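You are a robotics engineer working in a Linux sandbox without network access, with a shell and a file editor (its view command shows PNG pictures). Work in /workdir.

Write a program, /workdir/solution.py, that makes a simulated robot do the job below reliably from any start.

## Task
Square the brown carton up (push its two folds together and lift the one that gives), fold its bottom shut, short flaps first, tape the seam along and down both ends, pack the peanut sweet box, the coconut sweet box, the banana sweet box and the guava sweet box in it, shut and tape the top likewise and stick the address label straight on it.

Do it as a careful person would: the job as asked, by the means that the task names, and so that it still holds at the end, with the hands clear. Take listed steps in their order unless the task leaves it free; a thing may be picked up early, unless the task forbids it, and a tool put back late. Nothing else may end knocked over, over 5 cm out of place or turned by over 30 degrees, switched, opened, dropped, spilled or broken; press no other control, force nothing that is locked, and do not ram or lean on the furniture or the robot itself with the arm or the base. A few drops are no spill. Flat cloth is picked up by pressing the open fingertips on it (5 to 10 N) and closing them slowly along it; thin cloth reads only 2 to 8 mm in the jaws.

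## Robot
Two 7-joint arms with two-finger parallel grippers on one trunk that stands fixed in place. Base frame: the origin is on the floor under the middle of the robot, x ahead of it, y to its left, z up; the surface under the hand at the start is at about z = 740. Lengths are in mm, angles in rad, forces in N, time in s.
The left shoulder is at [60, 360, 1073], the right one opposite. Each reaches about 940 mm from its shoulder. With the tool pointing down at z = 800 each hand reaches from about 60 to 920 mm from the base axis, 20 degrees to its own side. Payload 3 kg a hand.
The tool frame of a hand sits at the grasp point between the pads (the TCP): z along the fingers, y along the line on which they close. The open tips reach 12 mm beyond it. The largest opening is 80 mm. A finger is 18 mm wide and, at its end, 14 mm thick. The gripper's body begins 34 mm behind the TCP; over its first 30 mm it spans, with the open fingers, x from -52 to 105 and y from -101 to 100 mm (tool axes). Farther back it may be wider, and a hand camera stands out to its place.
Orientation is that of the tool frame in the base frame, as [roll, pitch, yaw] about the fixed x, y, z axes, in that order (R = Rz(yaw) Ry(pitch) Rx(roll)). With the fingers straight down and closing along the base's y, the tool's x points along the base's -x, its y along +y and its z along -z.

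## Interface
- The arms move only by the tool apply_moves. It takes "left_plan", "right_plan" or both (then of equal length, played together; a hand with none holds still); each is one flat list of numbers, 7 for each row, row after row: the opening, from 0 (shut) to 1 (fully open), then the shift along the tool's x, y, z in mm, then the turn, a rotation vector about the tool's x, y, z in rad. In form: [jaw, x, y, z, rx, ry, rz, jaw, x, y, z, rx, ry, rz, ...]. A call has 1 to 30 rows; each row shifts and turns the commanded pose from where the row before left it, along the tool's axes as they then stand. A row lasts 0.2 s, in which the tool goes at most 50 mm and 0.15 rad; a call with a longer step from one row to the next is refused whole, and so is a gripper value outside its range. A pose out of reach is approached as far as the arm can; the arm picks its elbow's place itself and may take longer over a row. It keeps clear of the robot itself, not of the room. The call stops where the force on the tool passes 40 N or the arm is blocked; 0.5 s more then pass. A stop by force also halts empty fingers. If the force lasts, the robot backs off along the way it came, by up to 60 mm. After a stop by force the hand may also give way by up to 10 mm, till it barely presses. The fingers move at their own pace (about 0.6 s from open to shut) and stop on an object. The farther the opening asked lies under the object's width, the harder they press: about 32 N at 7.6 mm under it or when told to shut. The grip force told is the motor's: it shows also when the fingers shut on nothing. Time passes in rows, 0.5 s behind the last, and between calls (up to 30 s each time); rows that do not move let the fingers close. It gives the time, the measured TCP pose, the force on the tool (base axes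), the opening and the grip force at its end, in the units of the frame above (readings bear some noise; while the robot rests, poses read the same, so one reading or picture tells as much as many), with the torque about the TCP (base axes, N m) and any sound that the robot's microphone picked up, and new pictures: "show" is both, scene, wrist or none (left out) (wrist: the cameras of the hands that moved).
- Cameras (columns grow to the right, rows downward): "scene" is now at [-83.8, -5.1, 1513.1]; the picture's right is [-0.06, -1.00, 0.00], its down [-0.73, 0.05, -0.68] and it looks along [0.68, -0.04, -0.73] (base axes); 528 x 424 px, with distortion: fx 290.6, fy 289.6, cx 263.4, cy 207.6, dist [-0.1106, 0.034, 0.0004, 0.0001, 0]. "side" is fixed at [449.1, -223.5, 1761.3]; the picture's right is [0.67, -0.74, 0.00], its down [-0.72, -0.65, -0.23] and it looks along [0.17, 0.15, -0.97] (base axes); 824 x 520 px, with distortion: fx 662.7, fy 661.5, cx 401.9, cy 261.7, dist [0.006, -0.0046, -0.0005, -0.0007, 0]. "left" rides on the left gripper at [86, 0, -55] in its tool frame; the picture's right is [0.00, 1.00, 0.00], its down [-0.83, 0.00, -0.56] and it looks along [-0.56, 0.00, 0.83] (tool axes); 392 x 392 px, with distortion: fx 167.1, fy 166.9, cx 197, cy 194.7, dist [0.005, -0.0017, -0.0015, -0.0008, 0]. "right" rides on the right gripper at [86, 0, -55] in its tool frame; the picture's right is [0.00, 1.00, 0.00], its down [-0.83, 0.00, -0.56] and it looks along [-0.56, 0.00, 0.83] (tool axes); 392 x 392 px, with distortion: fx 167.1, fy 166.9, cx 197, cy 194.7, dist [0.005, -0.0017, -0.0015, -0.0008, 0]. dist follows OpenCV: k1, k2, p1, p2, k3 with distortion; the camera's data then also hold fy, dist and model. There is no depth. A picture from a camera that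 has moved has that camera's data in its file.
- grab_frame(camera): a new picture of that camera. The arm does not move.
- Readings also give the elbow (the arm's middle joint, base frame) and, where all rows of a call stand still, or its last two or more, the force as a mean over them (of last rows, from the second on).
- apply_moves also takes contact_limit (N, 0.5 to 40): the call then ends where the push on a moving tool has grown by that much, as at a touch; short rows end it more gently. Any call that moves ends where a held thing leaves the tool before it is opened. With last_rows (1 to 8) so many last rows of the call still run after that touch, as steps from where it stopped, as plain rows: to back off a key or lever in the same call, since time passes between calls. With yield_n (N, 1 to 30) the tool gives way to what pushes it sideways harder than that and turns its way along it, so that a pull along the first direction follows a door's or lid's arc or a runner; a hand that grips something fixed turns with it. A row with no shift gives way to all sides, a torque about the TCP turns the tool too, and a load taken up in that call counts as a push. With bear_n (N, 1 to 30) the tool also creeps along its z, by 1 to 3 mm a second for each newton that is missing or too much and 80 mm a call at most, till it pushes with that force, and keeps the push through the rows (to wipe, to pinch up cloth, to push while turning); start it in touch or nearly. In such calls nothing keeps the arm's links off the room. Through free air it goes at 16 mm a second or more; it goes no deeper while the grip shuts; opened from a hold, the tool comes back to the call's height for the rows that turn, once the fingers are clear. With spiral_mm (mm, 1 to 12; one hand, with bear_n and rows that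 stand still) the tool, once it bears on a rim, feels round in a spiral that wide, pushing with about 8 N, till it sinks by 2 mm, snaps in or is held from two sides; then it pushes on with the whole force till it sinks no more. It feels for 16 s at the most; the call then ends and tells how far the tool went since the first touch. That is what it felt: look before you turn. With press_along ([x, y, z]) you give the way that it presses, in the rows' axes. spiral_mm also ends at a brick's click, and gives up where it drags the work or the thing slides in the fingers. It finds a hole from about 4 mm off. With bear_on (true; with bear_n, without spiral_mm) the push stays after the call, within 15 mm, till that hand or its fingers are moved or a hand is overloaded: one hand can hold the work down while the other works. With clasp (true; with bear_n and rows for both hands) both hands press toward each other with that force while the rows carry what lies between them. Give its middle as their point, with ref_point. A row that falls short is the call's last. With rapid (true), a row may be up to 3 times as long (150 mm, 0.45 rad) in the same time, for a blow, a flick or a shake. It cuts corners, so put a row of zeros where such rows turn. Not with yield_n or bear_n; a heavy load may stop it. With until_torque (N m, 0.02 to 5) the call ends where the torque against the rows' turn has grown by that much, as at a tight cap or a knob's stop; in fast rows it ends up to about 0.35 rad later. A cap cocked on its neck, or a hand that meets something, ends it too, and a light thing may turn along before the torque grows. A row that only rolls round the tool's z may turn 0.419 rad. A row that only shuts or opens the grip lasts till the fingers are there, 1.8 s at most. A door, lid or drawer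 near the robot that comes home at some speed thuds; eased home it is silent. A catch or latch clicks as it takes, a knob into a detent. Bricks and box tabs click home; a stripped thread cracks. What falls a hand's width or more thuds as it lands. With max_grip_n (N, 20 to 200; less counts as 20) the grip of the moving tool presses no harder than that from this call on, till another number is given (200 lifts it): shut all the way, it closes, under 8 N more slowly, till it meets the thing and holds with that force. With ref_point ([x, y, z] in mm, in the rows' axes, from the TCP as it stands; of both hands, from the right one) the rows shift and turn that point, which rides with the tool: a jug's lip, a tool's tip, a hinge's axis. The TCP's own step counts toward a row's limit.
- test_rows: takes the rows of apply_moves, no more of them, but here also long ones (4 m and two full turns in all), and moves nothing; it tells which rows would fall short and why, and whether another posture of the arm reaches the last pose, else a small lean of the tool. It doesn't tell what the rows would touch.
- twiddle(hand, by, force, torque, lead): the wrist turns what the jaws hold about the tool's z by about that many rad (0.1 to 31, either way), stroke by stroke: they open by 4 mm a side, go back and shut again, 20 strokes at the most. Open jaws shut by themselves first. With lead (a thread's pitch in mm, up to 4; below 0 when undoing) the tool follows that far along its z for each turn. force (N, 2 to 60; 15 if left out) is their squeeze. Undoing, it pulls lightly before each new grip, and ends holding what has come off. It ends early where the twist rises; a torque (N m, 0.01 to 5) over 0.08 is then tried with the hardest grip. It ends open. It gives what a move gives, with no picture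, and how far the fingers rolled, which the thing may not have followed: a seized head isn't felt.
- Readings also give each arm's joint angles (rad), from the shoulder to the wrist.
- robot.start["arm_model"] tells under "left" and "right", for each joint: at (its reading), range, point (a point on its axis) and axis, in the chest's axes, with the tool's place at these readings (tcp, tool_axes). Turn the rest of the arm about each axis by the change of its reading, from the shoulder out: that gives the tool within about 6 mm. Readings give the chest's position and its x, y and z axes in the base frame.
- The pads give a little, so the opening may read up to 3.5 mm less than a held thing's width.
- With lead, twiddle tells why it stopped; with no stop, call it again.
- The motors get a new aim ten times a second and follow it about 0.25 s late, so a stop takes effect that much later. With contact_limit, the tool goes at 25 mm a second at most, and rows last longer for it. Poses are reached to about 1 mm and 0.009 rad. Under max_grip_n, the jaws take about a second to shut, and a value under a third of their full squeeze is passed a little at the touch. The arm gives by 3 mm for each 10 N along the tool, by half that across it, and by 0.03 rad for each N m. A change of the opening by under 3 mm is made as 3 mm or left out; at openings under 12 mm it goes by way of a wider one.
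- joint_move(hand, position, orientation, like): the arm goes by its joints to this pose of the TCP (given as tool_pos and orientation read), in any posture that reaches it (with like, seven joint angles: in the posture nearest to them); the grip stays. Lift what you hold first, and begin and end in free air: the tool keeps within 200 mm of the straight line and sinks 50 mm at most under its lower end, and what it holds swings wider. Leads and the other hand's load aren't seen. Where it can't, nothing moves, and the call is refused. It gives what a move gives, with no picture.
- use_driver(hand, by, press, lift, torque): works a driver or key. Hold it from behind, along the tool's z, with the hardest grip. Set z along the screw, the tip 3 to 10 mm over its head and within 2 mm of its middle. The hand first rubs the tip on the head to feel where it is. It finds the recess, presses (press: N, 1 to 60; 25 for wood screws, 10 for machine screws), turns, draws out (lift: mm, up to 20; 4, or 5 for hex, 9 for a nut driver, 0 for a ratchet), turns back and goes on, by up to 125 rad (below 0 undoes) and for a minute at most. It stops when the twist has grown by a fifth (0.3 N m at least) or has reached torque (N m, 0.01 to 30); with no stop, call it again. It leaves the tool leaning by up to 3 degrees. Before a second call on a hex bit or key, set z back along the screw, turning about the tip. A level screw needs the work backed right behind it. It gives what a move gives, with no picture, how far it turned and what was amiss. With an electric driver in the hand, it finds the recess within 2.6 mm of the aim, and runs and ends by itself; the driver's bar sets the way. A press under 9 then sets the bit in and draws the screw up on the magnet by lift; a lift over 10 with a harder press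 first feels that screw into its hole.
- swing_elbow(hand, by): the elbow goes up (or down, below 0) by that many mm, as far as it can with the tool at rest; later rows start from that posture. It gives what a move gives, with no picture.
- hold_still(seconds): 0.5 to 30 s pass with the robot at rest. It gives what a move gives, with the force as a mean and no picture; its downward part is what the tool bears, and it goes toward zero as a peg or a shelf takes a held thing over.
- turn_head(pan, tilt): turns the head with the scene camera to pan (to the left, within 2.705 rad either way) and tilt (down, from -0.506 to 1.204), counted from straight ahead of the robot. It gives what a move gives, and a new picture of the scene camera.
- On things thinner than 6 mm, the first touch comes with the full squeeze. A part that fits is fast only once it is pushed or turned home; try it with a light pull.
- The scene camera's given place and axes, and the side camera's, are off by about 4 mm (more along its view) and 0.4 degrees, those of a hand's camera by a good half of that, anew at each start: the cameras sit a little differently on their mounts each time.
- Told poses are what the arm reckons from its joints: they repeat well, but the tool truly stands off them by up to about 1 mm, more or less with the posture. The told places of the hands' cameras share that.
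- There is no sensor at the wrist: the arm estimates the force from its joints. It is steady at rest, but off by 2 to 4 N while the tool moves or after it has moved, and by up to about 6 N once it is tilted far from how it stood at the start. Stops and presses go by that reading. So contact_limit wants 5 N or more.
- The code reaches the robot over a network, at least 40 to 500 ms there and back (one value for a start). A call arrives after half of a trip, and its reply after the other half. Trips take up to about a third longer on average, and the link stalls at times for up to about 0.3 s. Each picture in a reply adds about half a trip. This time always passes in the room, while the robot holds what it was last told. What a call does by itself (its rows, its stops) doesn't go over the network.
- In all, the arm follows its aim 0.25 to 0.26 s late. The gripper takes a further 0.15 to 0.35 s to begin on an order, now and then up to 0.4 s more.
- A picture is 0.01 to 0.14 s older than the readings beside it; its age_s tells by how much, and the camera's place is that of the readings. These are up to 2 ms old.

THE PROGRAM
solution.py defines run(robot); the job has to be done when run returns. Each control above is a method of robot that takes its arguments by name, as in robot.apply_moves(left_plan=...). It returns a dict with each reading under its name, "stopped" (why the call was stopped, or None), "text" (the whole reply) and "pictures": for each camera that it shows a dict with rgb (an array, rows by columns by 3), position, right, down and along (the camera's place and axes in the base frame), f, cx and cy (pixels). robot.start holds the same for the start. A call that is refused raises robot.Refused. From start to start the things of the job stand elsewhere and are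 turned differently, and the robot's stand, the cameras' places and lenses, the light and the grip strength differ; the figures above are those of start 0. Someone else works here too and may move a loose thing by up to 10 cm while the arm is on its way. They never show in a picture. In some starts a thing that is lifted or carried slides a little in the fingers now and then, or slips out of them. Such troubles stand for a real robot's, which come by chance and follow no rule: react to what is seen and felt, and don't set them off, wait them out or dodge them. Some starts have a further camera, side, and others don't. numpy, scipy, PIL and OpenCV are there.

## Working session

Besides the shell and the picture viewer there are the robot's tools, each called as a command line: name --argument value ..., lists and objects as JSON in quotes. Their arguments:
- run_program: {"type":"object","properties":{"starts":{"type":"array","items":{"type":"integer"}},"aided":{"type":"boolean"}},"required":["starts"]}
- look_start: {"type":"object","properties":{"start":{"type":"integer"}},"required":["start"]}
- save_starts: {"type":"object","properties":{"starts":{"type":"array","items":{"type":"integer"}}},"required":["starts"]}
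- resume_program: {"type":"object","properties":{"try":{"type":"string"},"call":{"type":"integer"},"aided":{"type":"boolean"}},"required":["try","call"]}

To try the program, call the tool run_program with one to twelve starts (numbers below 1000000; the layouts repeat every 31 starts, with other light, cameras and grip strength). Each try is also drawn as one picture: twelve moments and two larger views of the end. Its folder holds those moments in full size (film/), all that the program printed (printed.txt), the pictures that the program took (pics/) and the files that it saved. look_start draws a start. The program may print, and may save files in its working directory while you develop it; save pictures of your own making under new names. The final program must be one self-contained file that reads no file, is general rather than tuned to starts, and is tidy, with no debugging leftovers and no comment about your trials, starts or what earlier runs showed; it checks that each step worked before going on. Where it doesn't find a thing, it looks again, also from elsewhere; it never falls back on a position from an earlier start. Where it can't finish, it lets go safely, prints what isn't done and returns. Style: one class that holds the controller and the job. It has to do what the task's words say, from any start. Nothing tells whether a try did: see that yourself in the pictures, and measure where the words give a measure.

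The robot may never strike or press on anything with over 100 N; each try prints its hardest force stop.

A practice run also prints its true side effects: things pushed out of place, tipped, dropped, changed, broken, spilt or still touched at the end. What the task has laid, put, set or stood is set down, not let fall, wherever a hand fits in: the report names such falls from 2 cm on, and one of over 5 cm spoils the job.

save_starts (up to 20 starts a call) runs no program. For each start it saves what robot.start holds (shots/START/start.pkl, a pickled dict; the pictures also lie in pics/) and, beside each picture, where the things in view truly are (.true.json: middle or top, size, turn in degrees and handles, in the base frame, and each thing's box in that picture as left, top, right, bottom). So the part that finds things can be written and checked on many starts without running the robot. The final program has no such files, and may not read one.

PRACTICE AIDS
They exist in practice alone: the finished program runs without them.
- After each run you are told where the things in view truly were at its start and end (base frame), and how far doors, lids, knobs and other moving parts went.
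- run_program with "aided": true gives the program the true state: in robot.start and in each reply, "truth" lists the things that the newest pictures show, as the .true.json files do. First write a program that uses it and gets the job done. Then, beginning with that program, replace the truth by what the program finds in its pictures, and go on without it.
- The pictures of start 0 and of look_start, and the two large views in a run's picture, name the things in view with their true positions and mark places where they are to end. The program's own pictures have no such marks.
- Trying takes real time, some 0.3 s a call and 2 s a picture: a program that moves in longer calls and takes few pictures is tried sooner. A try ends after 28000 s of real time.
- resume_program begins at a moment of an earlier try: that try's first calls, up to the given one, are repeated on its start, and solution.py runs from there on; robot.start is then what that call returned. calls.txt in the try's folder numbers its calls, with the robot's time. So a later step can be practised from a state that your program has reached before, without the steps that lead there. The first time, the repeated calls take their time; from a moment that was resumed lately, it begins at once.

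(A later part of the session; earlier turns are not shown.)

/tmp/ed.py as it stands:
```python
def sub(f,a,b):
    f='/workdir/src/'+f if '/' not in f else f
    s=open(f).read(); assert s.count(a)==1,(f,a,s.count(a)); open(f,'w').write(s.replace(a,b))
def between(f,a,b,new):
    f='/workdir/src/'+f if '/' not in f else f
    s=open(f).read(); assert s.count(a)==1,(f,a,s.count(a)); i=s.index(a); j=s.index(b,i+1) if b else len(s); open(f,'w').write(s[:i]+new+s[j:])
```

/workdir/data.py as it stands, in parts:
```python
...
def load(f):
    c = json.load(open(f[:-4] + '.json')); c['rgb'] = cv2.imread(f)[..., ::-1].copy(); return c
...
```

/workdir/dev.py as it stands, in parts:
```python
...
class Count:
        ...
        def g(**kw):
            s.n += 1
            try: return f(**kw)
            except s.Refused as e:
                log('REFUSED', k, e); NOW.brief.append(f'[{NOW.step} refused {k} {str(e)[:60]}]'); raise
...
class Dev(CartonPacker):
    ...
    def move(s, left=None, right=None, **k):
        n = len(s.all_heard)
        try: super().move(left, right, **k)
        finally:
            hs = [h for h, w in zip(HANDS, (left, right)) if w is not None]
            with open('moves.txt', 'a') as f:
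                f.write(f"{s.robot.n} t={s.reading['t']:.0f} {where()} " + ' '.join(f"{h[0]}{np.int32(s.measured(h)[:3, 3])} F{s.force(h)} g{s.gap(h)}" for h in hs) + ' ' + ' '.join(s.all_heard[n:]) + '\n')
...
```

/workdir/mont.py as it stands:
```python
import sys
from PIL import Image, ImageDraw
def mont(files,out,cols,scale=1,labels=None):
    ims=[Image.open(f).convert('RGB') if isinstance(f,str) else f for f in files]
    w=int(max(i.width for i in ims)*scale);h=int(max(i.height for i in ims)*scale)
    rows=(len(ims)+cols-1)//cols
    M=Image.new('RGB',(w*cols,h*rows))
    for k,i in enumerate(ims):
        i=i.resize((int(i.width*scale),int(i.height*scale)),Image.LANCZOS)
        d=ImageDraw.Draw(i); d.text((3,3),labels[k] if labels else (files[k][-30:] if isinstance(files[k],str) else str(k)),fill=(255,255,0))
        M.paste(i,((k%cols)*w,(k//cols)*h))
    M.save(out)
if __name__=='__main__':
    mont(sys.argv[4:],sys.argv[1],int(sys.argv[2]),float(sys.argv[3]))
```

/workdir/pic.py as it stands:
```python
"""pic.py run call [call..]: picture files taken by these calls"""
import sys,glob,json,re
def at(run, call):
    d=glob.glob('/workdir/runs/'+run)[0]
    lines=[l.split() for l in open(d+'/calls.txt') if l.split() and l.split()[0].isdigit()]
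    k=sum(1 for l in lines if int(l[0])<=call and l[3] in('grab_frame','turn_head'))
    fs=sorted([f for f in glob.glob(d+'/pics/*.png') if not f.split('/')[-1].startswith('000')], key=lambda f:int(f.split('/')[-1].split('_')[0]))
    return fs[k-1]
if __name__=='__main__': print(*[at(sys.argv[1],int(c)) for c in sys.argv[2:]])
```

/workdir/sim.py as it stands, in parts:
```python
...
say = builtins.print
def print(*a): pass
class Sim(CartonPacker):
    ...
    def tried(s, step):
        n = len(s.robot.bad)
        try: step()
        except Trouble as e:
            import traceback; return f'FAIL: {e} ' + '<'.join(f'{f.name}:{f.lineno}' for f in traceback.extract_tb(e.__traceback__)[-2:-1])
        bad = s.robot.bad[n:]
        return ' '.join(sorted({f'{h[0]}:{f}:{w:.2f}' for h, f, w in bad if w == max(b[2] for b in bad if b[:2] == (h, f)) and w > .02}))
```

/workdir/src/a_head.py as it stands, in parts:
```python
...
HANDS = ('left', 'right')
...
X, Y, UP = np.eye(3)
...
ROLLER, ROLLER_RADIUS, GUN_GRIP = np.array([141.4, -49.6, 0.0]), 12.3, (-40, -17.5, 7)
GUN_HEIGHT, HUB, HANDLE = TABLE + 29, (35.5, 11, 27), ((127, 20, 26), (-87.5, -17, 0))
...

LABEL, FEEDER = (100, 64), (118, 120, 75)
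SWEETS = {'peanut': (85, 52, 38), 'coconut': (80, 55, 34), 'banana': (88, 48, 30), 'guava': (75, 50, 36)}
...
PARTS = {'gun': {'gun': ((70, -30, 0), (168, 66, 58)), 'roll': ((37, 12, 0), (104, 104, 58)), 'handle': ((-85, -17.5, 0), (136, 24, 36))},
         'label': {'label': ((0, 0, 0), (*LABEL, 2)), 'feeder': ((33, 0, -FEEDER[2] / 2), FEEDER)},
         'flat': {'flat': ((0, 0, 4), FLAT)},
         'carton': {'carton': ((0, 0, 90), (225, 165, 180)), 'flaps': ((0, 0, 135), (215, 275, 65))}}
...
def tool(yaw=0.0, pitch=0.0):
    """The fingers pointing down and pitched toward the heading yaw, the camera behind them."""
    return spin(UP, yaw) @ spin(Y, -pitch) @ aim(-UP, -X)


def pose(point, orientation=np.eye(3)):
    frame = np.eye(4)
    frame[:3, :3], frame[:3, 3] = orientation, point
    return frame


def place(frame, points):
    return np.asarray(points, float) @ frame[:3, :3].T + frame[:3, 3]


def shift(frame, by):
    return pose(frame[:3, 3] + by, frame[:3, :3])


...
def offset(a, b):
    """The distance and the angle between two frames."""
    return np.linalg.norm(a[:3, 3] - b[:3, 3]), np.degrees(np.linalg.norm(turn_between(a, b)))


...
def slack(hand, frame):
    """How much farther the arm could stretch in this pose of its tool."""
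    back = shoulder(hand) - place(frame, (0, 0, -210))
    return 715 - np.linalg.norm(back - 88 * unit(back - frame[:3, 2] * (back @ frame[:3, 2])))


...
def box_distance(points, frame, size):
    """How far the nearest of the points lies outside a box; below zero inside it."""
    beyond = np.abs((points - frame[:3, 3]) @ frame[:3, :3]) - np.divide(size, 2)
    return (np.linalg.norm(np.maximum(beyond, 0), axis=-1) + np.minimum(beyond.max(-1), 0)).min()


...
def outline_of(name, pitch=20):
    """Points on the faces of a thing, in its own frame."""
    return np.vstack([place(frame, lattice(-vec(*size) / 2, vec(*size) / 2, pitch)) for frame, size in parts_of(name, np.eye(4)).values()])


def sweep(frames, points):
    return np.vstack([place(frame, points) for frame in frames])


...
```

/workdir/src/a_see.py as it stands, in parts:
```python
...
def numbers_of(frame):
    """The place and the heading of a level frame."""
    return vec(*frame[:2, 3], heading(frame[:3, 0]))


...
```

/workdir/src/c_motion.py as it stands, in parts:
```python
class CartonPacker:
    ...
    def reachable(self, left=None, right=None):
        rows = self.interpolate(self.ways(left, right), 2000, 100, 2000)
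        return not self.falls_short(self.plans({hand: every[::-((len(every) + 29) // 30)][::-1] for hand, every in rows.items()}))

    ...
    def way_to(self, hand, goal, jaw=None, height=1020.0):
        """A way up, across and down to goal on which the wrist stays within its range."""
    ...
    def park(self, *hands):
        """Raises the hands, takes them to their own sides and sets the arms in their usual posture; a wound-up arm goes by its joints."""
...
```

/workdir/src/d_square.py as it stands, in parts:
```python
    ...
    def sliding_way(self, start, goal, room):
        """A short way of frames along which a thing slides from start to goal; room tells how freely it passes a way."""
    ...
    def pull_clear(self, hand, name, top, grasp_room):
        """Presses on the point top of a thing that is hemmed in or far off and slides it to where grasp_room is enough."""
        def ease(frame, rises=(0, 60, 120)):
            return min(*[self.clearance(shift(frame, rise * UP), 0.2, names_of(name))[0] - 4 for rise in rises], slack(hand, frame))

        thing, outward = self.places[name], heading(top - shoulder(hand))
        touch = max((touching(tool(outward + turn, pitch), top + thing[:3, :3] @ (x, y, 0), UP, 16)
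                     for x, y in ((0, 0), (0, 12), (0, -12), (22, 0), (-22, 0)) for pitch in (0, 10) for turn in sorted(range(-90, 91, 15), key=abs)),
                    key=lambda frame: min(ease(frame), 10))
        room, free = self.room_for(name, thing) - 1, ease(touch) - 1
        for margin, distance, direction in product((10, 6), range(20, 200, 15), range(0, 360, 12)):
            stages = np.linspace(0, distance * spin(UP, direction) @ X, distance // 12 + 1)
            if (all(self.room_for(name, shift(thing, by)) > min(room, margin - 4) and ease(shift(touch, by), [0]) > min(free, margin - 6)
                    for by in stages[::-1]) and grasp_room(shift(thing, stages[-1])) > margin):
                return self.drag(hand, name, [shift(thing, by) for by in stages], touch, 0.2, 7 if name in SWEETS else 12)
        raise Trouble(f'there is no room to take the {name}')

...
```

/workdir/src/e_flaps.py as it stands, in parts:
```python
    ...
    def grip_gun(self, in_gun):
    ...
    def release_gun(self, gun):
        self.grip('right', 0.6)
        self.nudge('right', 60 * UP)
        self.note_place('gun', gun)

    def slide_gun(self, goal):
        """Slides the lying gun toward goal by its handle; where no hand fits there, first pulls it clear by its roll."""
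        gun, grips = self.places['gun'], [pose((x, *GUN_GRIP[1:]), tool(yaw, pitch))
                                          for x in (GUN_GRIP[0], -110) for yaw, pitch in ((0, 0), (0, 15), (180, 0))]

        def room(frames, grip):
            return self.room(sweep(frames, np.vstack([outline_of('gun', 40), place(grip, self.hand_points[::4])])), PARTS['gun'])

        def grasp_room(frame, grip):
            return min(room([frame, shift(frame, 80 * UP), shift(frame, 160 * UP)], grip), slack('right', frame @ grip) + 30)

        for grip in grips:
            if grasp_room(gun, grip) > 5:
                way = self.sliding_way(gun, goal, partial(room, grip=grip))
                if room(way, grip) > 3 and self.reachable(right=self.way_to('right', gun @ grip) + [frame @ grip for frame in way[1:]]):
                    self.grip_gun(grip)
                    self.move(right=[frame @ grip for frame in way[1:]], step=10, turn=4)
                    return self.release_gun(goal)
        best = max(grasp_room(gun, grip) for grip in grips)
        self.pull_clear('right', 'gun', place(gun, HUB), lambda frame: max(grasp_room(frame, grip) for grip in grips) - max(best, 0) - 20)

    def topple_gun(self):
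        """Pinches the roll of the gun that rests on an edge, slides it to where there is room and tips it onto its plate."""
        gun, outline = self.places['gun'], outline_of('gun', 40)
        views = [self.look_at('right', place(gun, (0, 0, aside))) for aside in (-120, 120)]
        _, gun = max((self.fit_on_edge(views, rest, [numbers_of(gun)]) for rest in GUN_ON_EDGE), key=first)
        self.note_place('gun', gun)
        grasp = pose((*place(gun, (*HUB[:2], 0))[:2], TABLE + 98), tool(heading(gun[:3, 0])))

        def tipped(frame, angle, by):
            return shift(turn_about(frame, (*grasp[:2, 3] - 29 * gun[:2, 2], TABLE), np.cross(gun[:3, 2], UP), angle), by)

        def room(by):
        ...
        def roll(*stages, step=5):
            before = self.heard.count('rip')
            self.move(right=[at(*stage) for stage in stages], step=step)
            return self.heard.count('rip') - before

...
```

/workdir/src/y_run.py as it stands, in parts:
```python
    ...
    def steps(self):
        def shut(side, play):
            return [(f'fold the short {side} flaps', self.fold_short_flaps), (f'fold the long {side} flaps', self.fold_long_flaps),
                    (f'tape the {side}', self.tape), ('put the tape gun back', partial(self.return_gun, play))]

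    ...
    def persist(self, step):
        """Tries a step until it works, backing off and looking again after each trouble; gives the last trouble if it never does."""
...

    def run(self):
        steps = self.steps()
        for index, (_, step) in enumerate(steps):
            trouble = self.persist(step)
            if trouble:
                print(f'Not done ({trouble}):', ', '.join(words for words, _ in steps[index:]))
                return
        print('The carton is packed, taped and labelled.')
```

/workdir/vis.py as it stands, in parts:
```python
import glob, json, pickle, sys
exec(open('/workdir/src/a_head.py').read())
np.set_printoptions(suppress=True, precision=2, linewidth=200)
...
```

View /workdir/v/m.png

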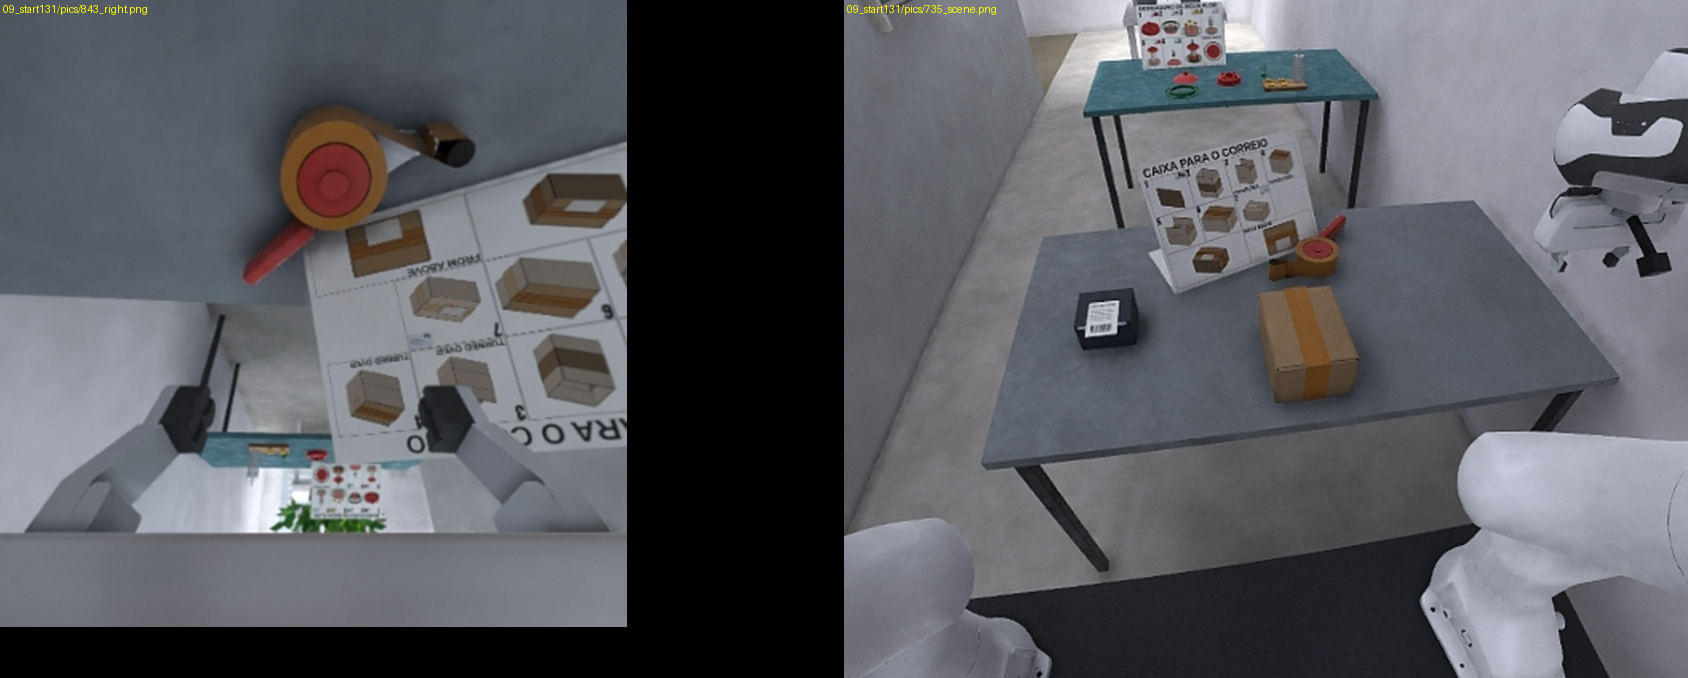

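```bash
cd /workdir; python3 - <<'E'
exec(open('/tmp/ed.py').read())
between('e_flaps.py',"    def slide_gun(self, goal):","    def topple_gun(self):",'''    def slide_gun(self, goal):
        """Slides the lying gun toward goal by its handle; where no hand fits there, first pulls it clear by its roll."""
        gun, outline = self.places['gun'], outline_of('gun', 40)
        grips = [pose((x, *GUN_GRIP[1:]), tool(yaw, pitch)) for x in (GUN_GRIP[0], -110) for yaw, pitch in ((0, 0), (0, 15), (180, 0))]
        others = [(box, max(0, 6 - box_distance(sweep([gun, goal], outline), *box)))
                  for name, box in self.things.items() if name not in PARTS['gun']]

        def hand_room(frames, grip):
            return self.room(sweep(frames, place(grip, self.hand_points[::4])), PARTS['gun'])

        def room(frames, grip):
            """The gun may come as near to a thing as it lies at either end of its way."""
            return min(hand_room(frames, grip), *[box_distance(sweep(frames, outline), *box) + allowed for box, allowed in others])

        def grasp_room(frame, grip):
            return min(hand_room([frame, shift(frame, 80 * UP), shift(frame, 160 * UP)], grip), slack('right', frame @ grip) + 30)

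        usable = [grip for grip in grips if grasp_room(gun, grip) > 5]
        for grip in usable:
            way = self.sliding_way(gun, goal, partial(room, grip=grip))
            if room(way, grip) > 3 and self.reachable(right=self.way_to('right', gun @ grip) + [frame @ grip for frame in way[1:]]):
                self.grip_gun(grip)
                self.move(right=[frame @ grip for frame in way[1:]], step=10, turn=4)
                return self.release_gun(goal)

        def better(frame):
            nearer = offset(gun, goal)[0] - offset(frame, goal)[0] - 15 if usable else np.inf
            return min(nearer, max(grasp_room(frame, grip) for grip in grips) - 20)

        self.pull_clear('right', 'gun', place(gun, HUB), better)

''')
sub('d_square.py',"""                     for x, y in ((0, 0), (0, 12), (0, -12), (22, 0), (-22, 0)) for pitch in (0, 10) for turn in sorted(range(-90, 91, 15), key=abs)),
""","""                     for pitch in (0, 10, 20) for x, y in ((0, 0), (0, 12), (0, -12), (22, 0), (-22, 0))
                     for turn in sorted(range(-90, 91, 15), key=abs)),
""")
sub('d_square.py',"product((10, 6), range(20, 200, 15), range(0, 360, 12))","product((10, 6), range(20, 260, 15), range(0, 360, 12))")
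between('y_run.py',"    def run(self):",None,'''    def run(self):
        """Works through the steps. Only a gun that cannot be put back does not hold up the rest."""
        steps, undone = self.steps(), []
        for index, (words, step) in enumerate(steps):
            undone = [entry for entry in undone if not entry.startswith(words)]
            trouble = self.persist(step)
            if trouble:
                undone.append(f'{words} ({trouble})')
            if trouble and words != PUT_BACK:
                undone += [later for later, _ in steps[index + 1:]]
                break
        print('Not done: ' + ', '.join(undone) if undone else 'The carton is packed, taped and labelled.')
''')
sub('y_run.py',"('put the tape gun back', partial","(PUT_BACK, partial")
sub('a_head.py',"LABEL, FEEDER =","PUT_BACK = 'put the tape gun back'\n\nLABEL, FEEDER =")
E
cat > /tmp/t.py <<'E'
import os,sys; os.chdir('/workdir'); sys.path.insert(0,'.')
exec(open('sim.py').read())
for run,ck,gun in (('109_start124','tape',None),('109_start131','trouble2',None)):
    c=pickle.load(open(f'runs/{run}/ck.pkl','rb'))[ck][1]
    s=Sim(); s.__dict__.update({k:v for k,v in c.items() if k not in('target','jaw')}); s.true=dict(s.places); s.park(*HANDS)
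    for f in('slide_gun','pull_clear','grip_gun'):
        def w(*a,f=f,g=getattr(s,f)):
            say('  ',f,numbers_of(s.places['gun'])); return g(*a)
        setattr(s,f,w)
    t=time.time(); say(run,s.tried(s.fetch_gun if ck=='tape' else partial(s.return_gun,(20,10))),numbers_of(s.places['gun']),time.time()-t)
E
python3 /tmp/t.py
```

```text
   slide_gun [ 807.927 -605.409    5.838]
   grip_gun [ 807.927 -605.409    5.838]
109_start124  [ 771.008 -593.295    5.838] 0.8940262794494629
   slide_gun [ 894.698 -304.996  136.497]
   pull_clear [ 894.698 -304.996  136.497]
   slide_gun [ 730.761 -487.067  136.497]
   grip_gun [ 730.761 -487.067  136.497]
109_start131  [ 722.74  -564.154   13.482] 2.865812301635742
```

```bash
cd /workdir; for r in 127 115 150 132; do echo == $r; grep -h -E "TROUBLE" runs/109_start$r/out.txt | cut -c1-170; done; echo; awk '$1>=300 && $1<=345' runs/109_start127/moves.txt | cut -c1-150; grep -E "gun up|gun after|tape (True|False)" runs/109_start127/out.txt
```

```text
== 127
TROUBLE 341 tape:1388<persist:1668 the tape does not come off the gun
TROUBLE 418 take_gun:1292<take_gun:1788 stopped in row 5 (right hand): the held thing left the tool
== 115
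TROUBLE 742 take_label:1600<lay_label:1606 the label is not between the fingers
== 150
TROUBLE 129 square_up:1008<persist:1668 stopped in row 17 (left hand): the force on the tool passed its limit at 40 N 
TROUBLE 158 drag:905<drag_carton:919 stopped in row 7 (right hand): the force on the tool changed by as much as was asked; the commanded pose now lies on the row's line, 
TROUBLE 273 bear:526<drag:910 stopped in row 8 (right hand): the force on the tool passed its limit at 40 N 
== 132
TROUBLE 48 take_sweet:1473<set_aside:1505 stopped in row 9 (left hand): the force on the tool changed by as much as was asked; the commanded pose now lies on the row's li

300 t=456 run_tape:1354<run_tape:1791 l[ 587 -123  943] F[0.4 0.8 1.4] g79.5 
302 t=458 run_tape:1355<run_tape:1791 l[ 587 -124  933] F[-1.5 -0.3 14.4] g79.5 
306 t=471 run_tape:1356<run_tape:1791 r[ 371 -183 1077] F[ 3.5 -3.2 -0.4] g22.8 rip rip rip rip rip rip rip rip
311 t=480 run_tape:1365<run_tape:1791 r[ 310 -182 1012] F[ 3.3 -2.  -4.1] g22.2 
313 t=482 run_tape:1367<run_tape:1791 r[ 318 -182 1005] F[-0.5 -2.1 -4.3] g22.2 
315 t=484 run_tape:1367<run_tape:1791 r[ 317 -182  982] F[-0.3 -2.4 -3.1] g22.2 
317 t=486 run_tape:1368<run_tape:1791 r[ 302 -182  982] F[ 3.2 -4.8 -2.2] g22.2 
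319 t=490 run_tape:1369<run_tape:1791 l[ 590   25 1034] F[ 1.8 -1.7  0.2] g79.5 r[ 444 -185 1167] F[ 1.4 -2.6 -4.1] g22.2 
324 t=494 park:559<tape:1380 l[ 430  339 1059] F[-0.9 -1.   1.9] g79.5 
328 t=498 put_gun_down:1320<tape:1381 r[ 444 -184 1167] F[ 1.4 -3.3 -3.5] g22.2 
330 t=502 put_gun_down:1321<tape:1381 r[ 633 -477  967] F[ 1.7 -3.8 -4.2] g21.9 snap
334 t=513 put_gun_down:1322<tape:1381 r[ 735 -674  777] F[ 1.8  0.  -2.8] g21.9 
336 t=515 release_gun:1186<put_gun_down:1324 r[ 735 -674  776] F[ 1.5  0.3 -0.5] g48.0 
338 t=517 release_gun:1187<put_gun_down:1324 r[ 735 -674  836] F[ 0.4  0.1 -0.4] g48.0 
341 t=522 park:559<put_gun_down:1325 r[ 430 -519 1059] F[ 1.6 -0.2  1.1] g48.0 
343 t=523 retreat:573<persist:1672 l[ 430  339 1059] F[-0.4  0.1  1.4] g79.5 
345 t=525 <lambda>:569<retreat:573 l[ 430  339 1100] F[ 1.6 -0.9 -0.3] g79.5 
  #288 gun up in_gun [-41.  -17.5   7. ] centre [-0.6 -0.2  0.9] handle [-93.5 -17.5   0.3] droop -0.4 22.9
  tape False rrrrrrrrrrrrr
  #320 gun after in_gun [-41.  -17.5   7. ] centre [ 0.3 -1.6  1.2] handle [-93.3 -17.1   0.5] droop -0.5 22.9
  #539 gun up in_gun [-41.  -17.5   7. ] centre [-0.8 -0.3  1.1] handle [-93.8 -17.6  -0.7] droop -1.1 23.3
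  tape True rrrrrrrrrrrrrrrs
  #571 gun after in_gun [-41.  -17.5   7. ] centre [ 1.9 -2.1  0.8] handle [-92.7 -16.7  -0.8] droop -1.0 23.0
  #886 gun up in_gun [-40.2 -17.5   7. ] centre [-0.  -0.   0.3] handle [-94.  -17.2  -0.5] droop -0.5 23.0
  tape True rrrrrrrrrrrrrrrs
  #918 gun after in_gun [-40.2 -17.5   7. ] centre [ 1.3 -2.3  0.4] handle [-93.7 -15.5  -0.4] droop -0.5 22.9
```

```bash
cd /workdir; awk '$1>=730 && $1<=745' runs/109_start115/moves.txt | cut -c1-150; grep -B8 -A3 "label is not between" runs/109_start115/out.txt | head -16| cut -c1-150; echo; for d in runs/109_*; do echo ${d##*start} $(grep "take_label" $d/moves.txt | grep -E " g0\.| g1\." | head -1 | cut -c1-110); done; echo; awk '$1>=115 && $1<=131' runs/109_start150/moves.txt | cut -c1-170; awk '$1>=262 && $1<=275' runs/109_start150/moves.txt | cut -c1-170
```

```text
730 t=1033 park:559<return_gun:1272 r[ 430 -520 1058] F[-1.   2.6 -2.1] g80.1 
733 t=1038 look_at:736<find:766 l[ 727  106 1092] F[ 0.3 -3.5 -0.3] g79.8 
736 t=1042 take_label:1595<lay_label:1606 l[635 111 841] F[-2.2 -1.2 -2.2] g39.8 
739 t=1045 take_label:1597<lay_label:1606 l[665 111 830] F[-2.1 -2.  -0.9] g39.8 
742 t=1047 take_label:1599<lay_label:1606 l[664 111 835] F[-7.1 -1.1  7.8] g0.0 
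744 t=1050 retreat:573<persist:1672 l[664 111 836] F[-1.2 -2.1 -1.8] g16.0 
  #724 fit_carton:813<fit_carton:1771 card [ 564.9 -185.3   -0.6  129.4  142.6  115.7  109. ] 0.90
      err [1.9 1.7 0.5] -0.5 th=90 kB=90 kt=90 fB=90 ft=90 lt=90 rt=90
STEP return_gun2 call 724 t 1025
  #727 see gun True 0.92 [ 618.8 -567.3] 9.3 err [2.8 0.7] -0.7
STEP lay_label call 731 t 1035
  #734 see label True 0.71 [712.3 111.5] -0.1 err [-0.7  1.5] -0.1
  #737 confirm:782<take_label:1596 white [ 3.2 -2.8 -0.7] 0.82
  #740 confirm:782<take_label:1598 white [ 3.5 -3.3 -1.2] 0.59
TROUBLE 742 take_label:1600<lay_label:1606 the label is not between the fingers
    left [664.1 111.4 835.7] [0.754, 0.62, -0.361, 1.948, -2.393, 0.356, 1.293]
    right [ 429.7 -520.  1060.2] [-0.408, -0.429, 0.0, 2.543, 0.003, 1.026, -0.41]
  #765 fit_carton:813<fit_carton:1771 card [ 564.8 -185.3    0.1   94.2   90.4   88.4   90.2] 0.90
--
  #786 fit_carton:813<fit_carton:1771 card [ 564.1 -182.     0.2   90.5   94.    90.1   89.5] 0.95
      err [1.1 5.1 0.7] 0.4 th=90 kt=90 fB=90 ft=90 lt=90 rt=90
  #799 find_stuck_label:1629<lay_label:1623 white [ 553.2 -143.9    0.4] 0.79

112 722 t=917 take_label:1599<lay_label:1606 l[715 50 834] F[4.6 1.2 5.8] g0.3
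115 742 t=1047 take_label:1599<lay_label:1606 l[664 111 835] F[-7.1 -1.1 7.8] g0.0
122 875 t=1242 take_label:1599<lay_label:1606 l[870 117 833] F[3.2 1.3 4.3] g0.2
123
124
127 961 t=1427 take_label:1599<lay_label:1606 l[800 36 835] F[-2.7 1.6 5.6] g0.3
128 705 t=955 take_label:1599<lay_label:1606 l[782 103 836] F[-7.1 0. 8.4] g0.3
131
132 792 t=1138 take_label:1599<lay_label:1606 l[787 -32 835] F[-2.3 1.4 7.4] g0.2
133 754 t=997 take_label:1599<lay_label:1606 l[828 120 834] F[-0.3 0.3 2.6] g0.3
148 828 t=1061 take_label:1599<lay_label:1606 l[580 105 833] F[ 0.8 1.7 10.3] g0.2
150 954 t=1235 take_label:1599<lay_label:1606 l[590 -42 834] F[ 0.9 -1.2 6.7] g0.3

115 t=134 bear:526<press:544 l[ 439 -103  752] F[0.2 1.  1.8] g60.1 
117 t=135 bear:526<press:544 l[ 439 -103  752] F[-0.4  2.1  5.4] g60.1 
119 t=136 bear:526<press:544 l[ 439 -103  752] F[-1.1  2.9  8.1] g60.1 
121 t=139 square_up:1000<persist:1668 l[ 442 -114  752] F[-1.7 34.4  9.4] g60.1 r[ 429 -457  765] F[  0.  -34.1   0.3] g80.0 
123 t=142 square_up:1003<persist:1668 r[ 429 -455  783] F[ -0.1 -34.5   2.2] g80.0 
125 t=145 square_up:1004<persist:1668 l[ 439 -111  753] F[-0.2  5.8 -1.2] g60.1 r[ 427 -448  818] F[-1.9 -6.  -0.1] g80.0 
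127 t=147 square_up:1005<persist:1668 l[ 439 -157  755] F[-1.7  5.6 -2.1] g60.1 r[ 427 -476  852] F[-1.1 -5.5  0.7] g80.0 
129 t=151 square_up:1008<persist:1668 l[ 438 -230  759] F[-1.8  2.   0.1] g60.1 r[ 428 -475  902] F[-1.9 -1.8  1.9] g80.0 
131 t=153 retreat:573<persist:1672 l[ 439 -230  758] F[-2.1  1.6  1.1] g76.0 
263 t=320 drag:905<drag_carton:919 r[ 448 -346  915] F[-1.5 -1.   2.5] g80.0 
265 t=321 bear:526<press:544 r[ 447 -346  913] F[-2.4 -0.8  1.2] g80.0 
267 t=322 bear:526<press:544 r[ 448 -346  910] F[-0.5  1.3  2.5] g80.0 
269 t=323 bear:526<press:544 r[ 448 -346  909] F[-3.1  0.   9.5] g80.0 
271 t=324 bear:526<press:544 r[ 448 -346  909] F[-4.2  0.2 12.6] g80.0 
273 t=326 bear:526<drag:910 r[ 483 -322  908] F[-2.8 -0.1  3.7] g80.0 
275 t=331 bear:526<drag:910 r[ 576 -259  906] F[-2.3  0.   0.4] g80.0 
```

```bash
cd /workdir; for d in runs/104_* runs/101_* runs/109_*; do echo ${d##*start} $(grep "take_label" $d/moves.txt | sed -n 2,3p | sed 's/take_label[^ ]* //' | cut -c1-110); done | grep "l\["; grep -E "^(739|740|742) " runs/109_start115/log.txt | cut -c1-200; grep -E "^(73[6-9]|74[0-2]) " runs/109_start115/calls.txt; python3 mont.py v/m.png 2 2 $(python3 pic.py 109_start115 737 740); cat shots/22/pics/000_scene.true.json | python3 -c "
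import json,sys
t=json.load(sys.stdin); t=t['things'] if isinstance(t,dict) else t
for k in t:
    if 'label' in k['name']: print(k)"
```

```text
110 967 t=1422 l[764 59 825] F[-3.7 1.2 1.7] g24.0 970 t=1425 l[767 59 832] F[-0.1 3.4 12. ] g1.0
111 994 t=1582 l[766 60 824] F[ 1.4 0.6 -0.7] g23.8 997 t=1584 l[768 59 832] F[ 3.5 2.8 14.2] g0.3
113 767 t=1000 l[742 -44 824] F[-1.6 -3.2 0.1] g24.0 770 t=1002 l[741 -45 833] F[-6.2 0.8 15. ] g0.3
118 697 t=952 l[666 176 824] F[-2.5 -0.2 2.1] g24.0 724 t=979 l[636 176 833] F[-2.2 -0.2 1.6] g23.8
120 767 t=1122 l[821 -37 823] F[-1.2 -1. -3.2] g24.1 770 t=1124 l[824 -38 833] F[-0.1 0. -1.3] g0.2
121 663 t=916 l[765 210 823] F[ 0.6 -0.3 1.9] g23.7 666 t=918 l[768 210 833] F[-1.4 0.9 5.7] g0.2
103 682 t=1106 l[665 210 823] F[-2.2 0. 1.2] g23.6 685 t=1108 l[668 210 833] F[-0.4 1.3 18.4] g0.3
105 650 t=948 l[756 105 824] F[ 2.1 3.1 -0.1] g24.9 653 t=951 l[755 105 833] F[-1.1 5.4 16.7] g0.6
107 735 t=1008 l[745 -14 831] F[-2.9 0.9 0.4] g23.8 761 t=1035 l[742 -14 833] F[-3.5 1.1 -0.7] g25.0
108 840 t=1222 l[760 1 823] F[-1.2 -1.8 2.2] g24.2 843 t=1224 l[762 0 831] F[-3. -0.9 13.5] g1.2
94 827 t=1075 l[765 11 824] F[-2. 1. -2.3] g24.2 830 t=1077 l[768 11 832] F[ 0.9 1.5 11.1] g0.8
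95 772 t=1025 l[766 108 824] F[ 1.5 -0.7 -0.8] g25.5 775 t=1027 l[768 108 832] F[ 4.6 2. 12.7] g0.8
98 744 t=1067 l[611 -53 823] F[-1.2 1.5 0.8] g23.5 747 t=1070 l[612 -53 832] F[-1.5 5. 16.8] g0.8
112 719 t=915 l[713 51 831] F[0.6 1. 0. ] g39.7 722 t=917 l[715 50 834] F[4.6 1.2 5.8] g0.3
115 739 t=1045 l[665 111 830] F[-2.1 -2. -0.9] g39.8 742 t=1047 l[664 111 835] F[-7.1 -1.1 7.8] g0.0
122 872 t=1240 l[869 117 830] F[2.3 3.7 1.3] g39.6 875 t=1242 l[870 117 833] F[3.2 1.3 4.3] g0.2
127 958 t=1424 l[799 36 830] F[1.4 1.9 0.2] g39.9 961 t=1427 l[800 36 835] F[-2.7 1.6 5.6] g0.3
128 702 t=953 l[783 104 831] F[-2. -1.7 1. ] g39.7 705 t=955 l[782 103 836] F[-7.1 0. 8.4] g0.3
132 789 t=1136 l[786 -31 830] F[-0.8 1.3 0.6] g40.0 792 t=1138 l[787 -32 835] F[-2.3 1.4 7.4] g0.2
133 751 t=995 l[827 120 831] F[-2.4 0.5 -0.5] g40.0 754 t=997 l[828 120 834] F[-0.3 0.3 2.6] g0.3
148 825 t=1059 l[578 105 830] F[-1.7 0.8 3.7] g40.0 828 t=1061 l[580 105 833] F[ 0.8 1.7 10.3] g0.2
150 951 t=1233 l[588 -42 831] F[-2.4 -1.1 1.7] g40.0 954 t=1235 l[590 -42 834] F[ 0.9 -1.2 6.7] g0.3
739 t=1044.9 l [665.7, 111.7, 830.5] F[-2.1, -2.0, -0.9] g39.8 q[0.745, 0.635, -0.358, 1.934, -2.396, 0.344, 1.297] | r [430.0, -520.0, 1060.1] F[0.3, 3.1, -1.4] g80.1 q[-0.408, -0.429, 0.0, 2.543, 0.
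740 t=None l None FNone gNone qNone | r None FNone gNone qNone  
742 t=1047.3 l [664.1, 111.4, 835.7] F[-7.1, -1.1, 7.8] g0.0 q[0.754, 0.62, -0.361, 1.948, -2.393, 0.356, 1.293] | r [429.7, -520.0, 1060.2] F[0.2, 3.3, -1.4] g80.1 q[-0.408, -0.429, 0.0, 2.543, 0.003
736 1042.0 s apply_moves
737 1042.2 s grab_frame
738 1042.6 s test_rows
739 1044.9 s apply_moves
740 1045.1 s grab_frame
741 1045.4 s test_rows
742 1047.3 s apply_moves
{'name': 'address label', 'centre': [713.0, 110.0, 815.0], 'size': [64.0, 100.0, 0.0], 'yaw': -90.0, 'tilt': 0, 'foot_top_z': [814.0, 816.0], 'box': [242, 171, 258, 185]}
{'name': 'label feeder', 'centre': [746.0, 110.0, 777.0], 'size': [120.0, 118.0, 75.0], 'yaw': -90.0, 'tilt': 0, 'foot_top_z': [740.0, 815.0], 'box': [236, 165, 264, 192]}
```

View /workdir/v/m.png

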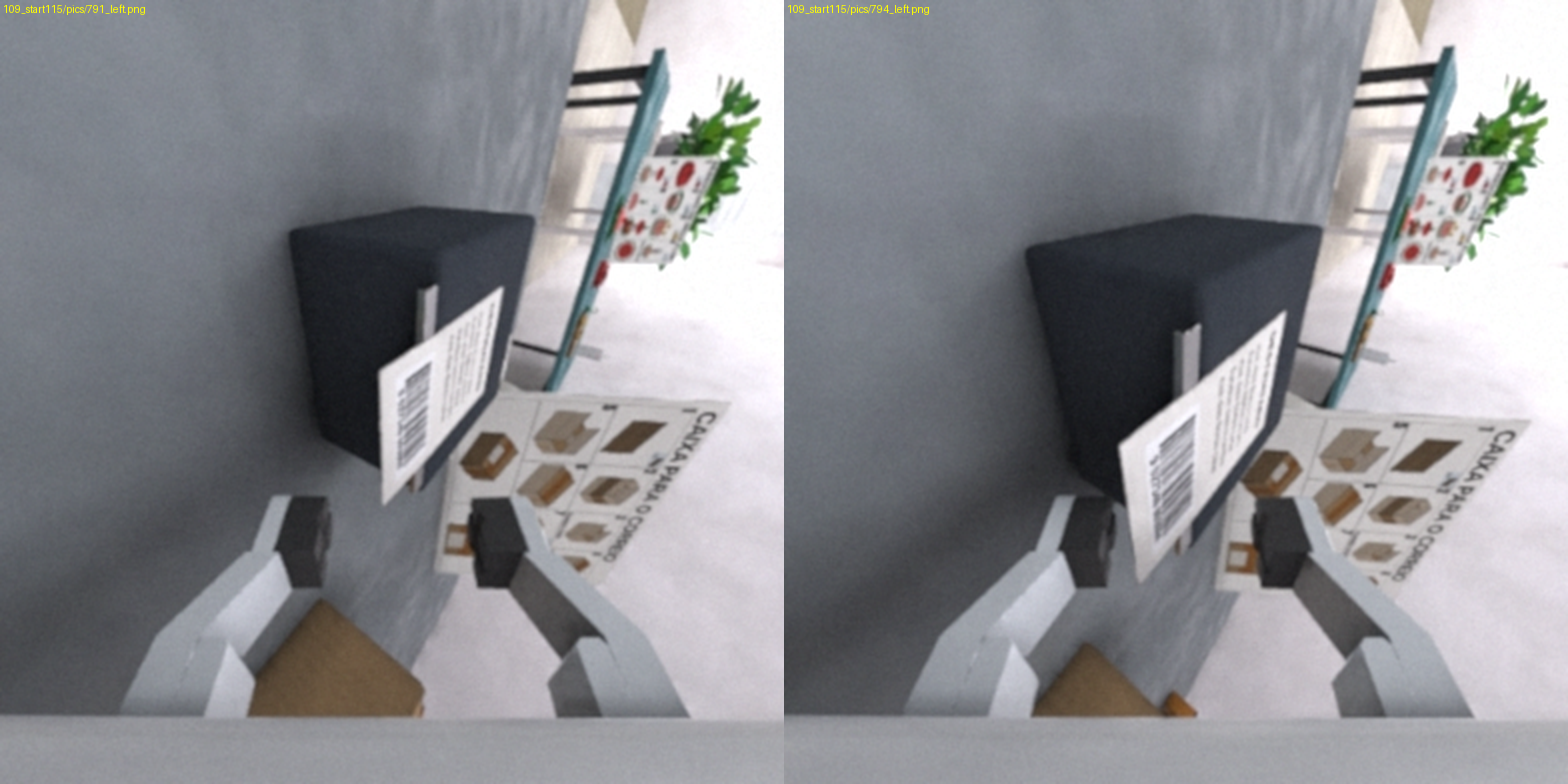

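```bash
cd /workdir; for d in runs/109_*; do echo ${d##*start} shut: $(grep "fold_short_flaps" $d/moves.txt | grep -o "l\[[^g]*g0\.[0-9]" | grep -o "g0.*" | tr '\n' ' ') label: $(grep -E "take_label|lay_label" $d/moves.txt | grep -o "g0\.[0-9]" | tr '\n' ' '); done; grep -E "^(12[5-9]) " runs/109_start150/log.txt | cut -c1-330; grep -E "^(271|273) " runs/109_start150/log.txt | cut -c1-330
```

```text
112 shut: g0.0 g0.0 g0.0 g0.0 g0.0 g0.0 g0.0 g0.0 g0.0 g0.0 label: g0.3 g0.3 g0.3 g0.3 g0.3
115 shut: g0.0 g0.0 g0.0 g0.0 g0.0 g0.0 g0.0 g0.0 g0.0 g0.0 label: g0.0 g0.3 g0.3 g0.3 g0.3 g0.3
122 shut: g0.0 g0.0 g0.0 g0.0 g0.0 g0.0 g0.0 g0.0 g0.0 g0.0 label: g0.2 g0.2 g0.2 g0.2 g0.2
123 shut: label:
124 shut: g0.0 g0.0 g0.0 g0.0 g0.0 label:
127 shut: g0.0 g0.0 g0.0 g0.0 g0.0 g0.0 g0.0 g0.0 g0.0 g0.0 label: g0.3 g0.3 g0.3 g0.3 g0.3
128 shut: g0.0 g0.0 g0.0 g0.0 g0.0 g0.0 g0.0 g0.2 g0.0 g0.0 label: g0.3 g0.3 g0.3 g0.3 g0.3
131 shut: g0.0 g0.0 g0.0 g0.0 g0.0 g0.2 g0.2 g0.0 g0.2 g0.2 label:
132 shut: g0.6 g0.6 g0.6 g0.6 g0.6 g0.0 g0.0 g0.0 g0.0 g0.0 label: g0.2 g0.2 g0.2 g0.1 g0.1
133 shut: g0.0 g0.0 g0.0 g0.0 g0.0 g0.0 g0.0 g0.0 g0.0 g0.0 label: g0.3 g0.3 g0.3 g0.3 g0.3
148 shut: g0.0 g0.0 g0.0 g0.0 g0.0 g0.0 g0.0 g0.0 g0.0 g0.0 label: g0.2 g0.2 g0.2 g0.2 g0.2
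150 shut: g0.0 g0.0 g0.0 g0.0 g0.0 g0.0 g0.0 g0.0 g0.0 g0.0 label: g0.3 g0.3 g0.3 g0.3 g0.3
125 t=144.8 l [439.7, -111.9, 753.2] F[-0.2, 5.8, -1.2] g60.1 q[0.468, 0.764, 0.412, 1.932, -0.55, 0.564, -0.314] | r [427.6, -448.4, 818.8] F[-1.9, -6.0, -0.1] g80.0 q[-0.052, 0.164, -0.162, 2.62, -0.052, 0.613, -0.941]  
127 t=146.9 l [439.7, -157.8, 755.2] F[-1.7, 5.6, -2.1] g60.1 q[0.506, 0.833, 0.431, 1.819, -0.532, 0.564, -0.314] | r [427.6, -476.2, 852.3] F[-1.1, -5.5, 0.7] g80.0 q[-0.086, 0.079, -0.197, 2.604, -0.089, 0.71, -0.984]  
129 t=151.0 l [438.9, -230.7, 759.4] F[-1.8, 2.0, 0.1] g60.1 q[0.469, 0.967, 0.511, 1.744, -0.518, 0.262, -0.365] | r [428.4, -475.9, 902.1] F[-1.9, -1.8, 1.9] g80.0 q[-0.087, -0.054, -0.194, 2.59, -0.112, 0.857, -0.969]  stopped in row 17 (left hand): the force on the tool passed its limit at 40 N (the readings are from after t
271 t=324.3 l [429.6, 340.5, 1059.9] F[-1.7, 0.0, -0.4] g60.1 q[0.031, -0.539, 0.023, 2.632, 0.01, 1.051, 0.044] | r [448.5, -346.3, 909.6] F[-4.2, 0.2, 12.6] g80.0 q[0.014, -0.169, 0.023, 2.752, 0.009, 0.562, 0.03]  
273 t=326.5 l [429.8, 340.6, 1059.9] F[-0.7, 0.9, 0.4] g60.1 q[0.03, -0.539, 0.023, 2.632, 0.01, 1.051, 0.044] | r [483.5, -322.9, 908.1] F[-2.8, -0.1, 3.7] g80.0 q[0.038, -0.066, 0.051, 2.634, 0.005, 0.581, 0.08]  stopped in row 8 (right hand): the force on the tool passed its limit at 40 N (the readings are from after the stop
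```

```bash
cd /workdir; sed -n '/TROUBLE 129/,/STEP stand_up/p' runs/109_start150/out.txt | cut -c1-170; awk '$1>=150 && $1<=160' runs/109_start150/moves.txt | cut -c1-170;  python3 mont.py v/m.png 3 1.2 $(python3 pic.py 109_start150 154 185 ); grep -B6 -A3 "TROUBLE 48" runs/109_start132/out.txt | cut -c1-200; awk '$1>=44 && $1<=49' runs/109_start132/moves.txt | cut -c1-170
```

```text
TROUBLE 129 square_up:1008<persist:1668 stopped in row 17 (left hand): the force on the tool passed its limit at 40 N 
    left [ 438.9 -230.7  759.4] [0.469, 0.967, 0.511, 1.744, -0.518, 0.262, -0.365]
    right [ 428.4 -475.9  902.1] [-0.087, -0.054, -0.194, 2.59, -0.112, 0.857, -0.969]
  MOVED brown carton [ 437. -350.  742.]@152.8 -> [ 437. -307.  752.]@154.6 yaw -89.0 tilt 5
  MOVED brown carton [ 437. -307.  752.]@154.6 -> [ 437. -297.  742.]@158.1 yaw -89.0 tilt 0
  #151 see peanut True 0.77 [339.5   1.7] -132.9 err [1.5 1.7] 2.1
  #151 see banana True 0.81 [515.6  77.8] 89.1 err [2.6 2.8] -0.9
  #151 see flat True 0.99 [ 433.2 -397.9] 89.0 
  #154 see flat True 1.00 [ 434.  -379.7] 89.4 
TROUBLE 158 drag:905<drag_carton:919 stopped in row 7 (right hand): the force on the tool changed by as much as was asked; the commanded pose now lies on the row's line, 
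    left [ 429.8  339.8 1059.6] [0.021, -0.541, 0.033, 2.634, 0.019, 1.045, 0.04]
    right [ 433.3 -379.6  785.1] [0.052, 0.234, -0.077, 2.78, 0.101, 0.119, -0.909]
  #179 see flat True 0.99 [ 439.9 -365.4] -88.8 
  #184 confirm:782<drag:907 card [ 1.6 -3.5  1. ] 0.99
  MOVED brown carton [ 439. -286.  742.]@209.8 -> [ 443. -221.  742.]@214.8 yaw -90.0 tilt 0
  #199 see peanut True 0.77 [339.8   1.4] 46.8 err [1.8 1.4] 1.8
  #199 see banana True 0.80 [515.6  77.9] 88.6 err [2.6 2.9] -1.4
  #199 see flat True 0.97 [ 442.6 -297.1] -90.3 
  #205 confirm:782<square_up:990 card [-1.1  2.4 -1.3] 0.88
  MOVED brown carton [ 442. -223.  743.]@242.4 -> [ 443. -270.  744.]@244.5 yaw -89.0 tilt 1
  MOVED brown carton [ 443. -270.  744.]@244.5 -> [ 444. -341.  742.]@249.8 yaw -89.0 tilt 0
  #245 fit_carton:813<fit_carton:1771 card [ 446.3 -350.9  -89.5   88. ] 0.89
      err [ 2.2 -3.9 -0.1] -0.5 th=89 kB=-0 kt=-1 fB=1 lB=-1 lt=-0 rB=0 rt=0
STEP stand_up call 245 t 298
150 t=173 look_at:736<find:766 r[ 439 -302 1076] F[-0.3 -0.1 -0.9] g80.0 
153 t=175 look_at:736<find:766 r[ 434 -398 1076] F[-0.9  1.4  0.8] g80.0 
156 t=180 drag:904<drag_carton:919 r[ 433 -379  822] F[-2.4 -0.1  2.1] g80.0 
158 t=183 drag:905<drag_carton:919 r[ 433 -379  785] F[-0.6 -0.2  3. ] g80.0 
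160 t=184 retreat:573<persist:1672 l[ 429  339 1059] F[-1.1 -1.2  0.1] g80.0 
  #43 see coconut True 0.85 [645.3 163.9] 131.2 err [-0.7 -0.1] 0.2
  #43 see banana True 0.84 [697.1 -31.7] 69.7 err [1.1 1.3] -0.3
  #43 see guava True 0.92 [709.7  61. ] 0.7 err [-0.3  1. ] 0.7
  #43 see peanut True 0.78 [570. -19.] 47.9 err [ 0. -0.] 0.9
  #46 confirm:782<take_sweet:1472 peanut [ 0.5  0.8 -0.7] 0.85
  MOVED peanut sweet box [570. -19. 759.]@None -> [592. -94. 759.]@56.5 yaw 47.0 tilt 0
TROUBLE 48 take_sweet:1473<set_aside:1505 stopped in row 9 (left hand): the force on the tool changed by as much as was asked; the commanded pose now lies on the row's line, as far along as the tool g
    left [575.6 -14.2 789.2] [0.496, 0.686, 0.134, 1.866, -0.154, 0.586, -1.581]
    right [ 430.  -519.6 1059.7] [-0.415, -0.431, 0.007, 2.546, 0.005, 1.023, -0.41]
  #69 see banana True 0.91 [694.2 -33.3] 70.6 err [-1.8 -0.3] 0.6
45 t=52 take_sweet:1471<set_aside:1505 l[574 -13 849] F[ 0.5  1.1 -0.2] g74.0 
48 t=56 take_sweet:1473<set_aside:1505 l[575 -14 789] F[-1.2  0.3  1. ] g74.0 
```

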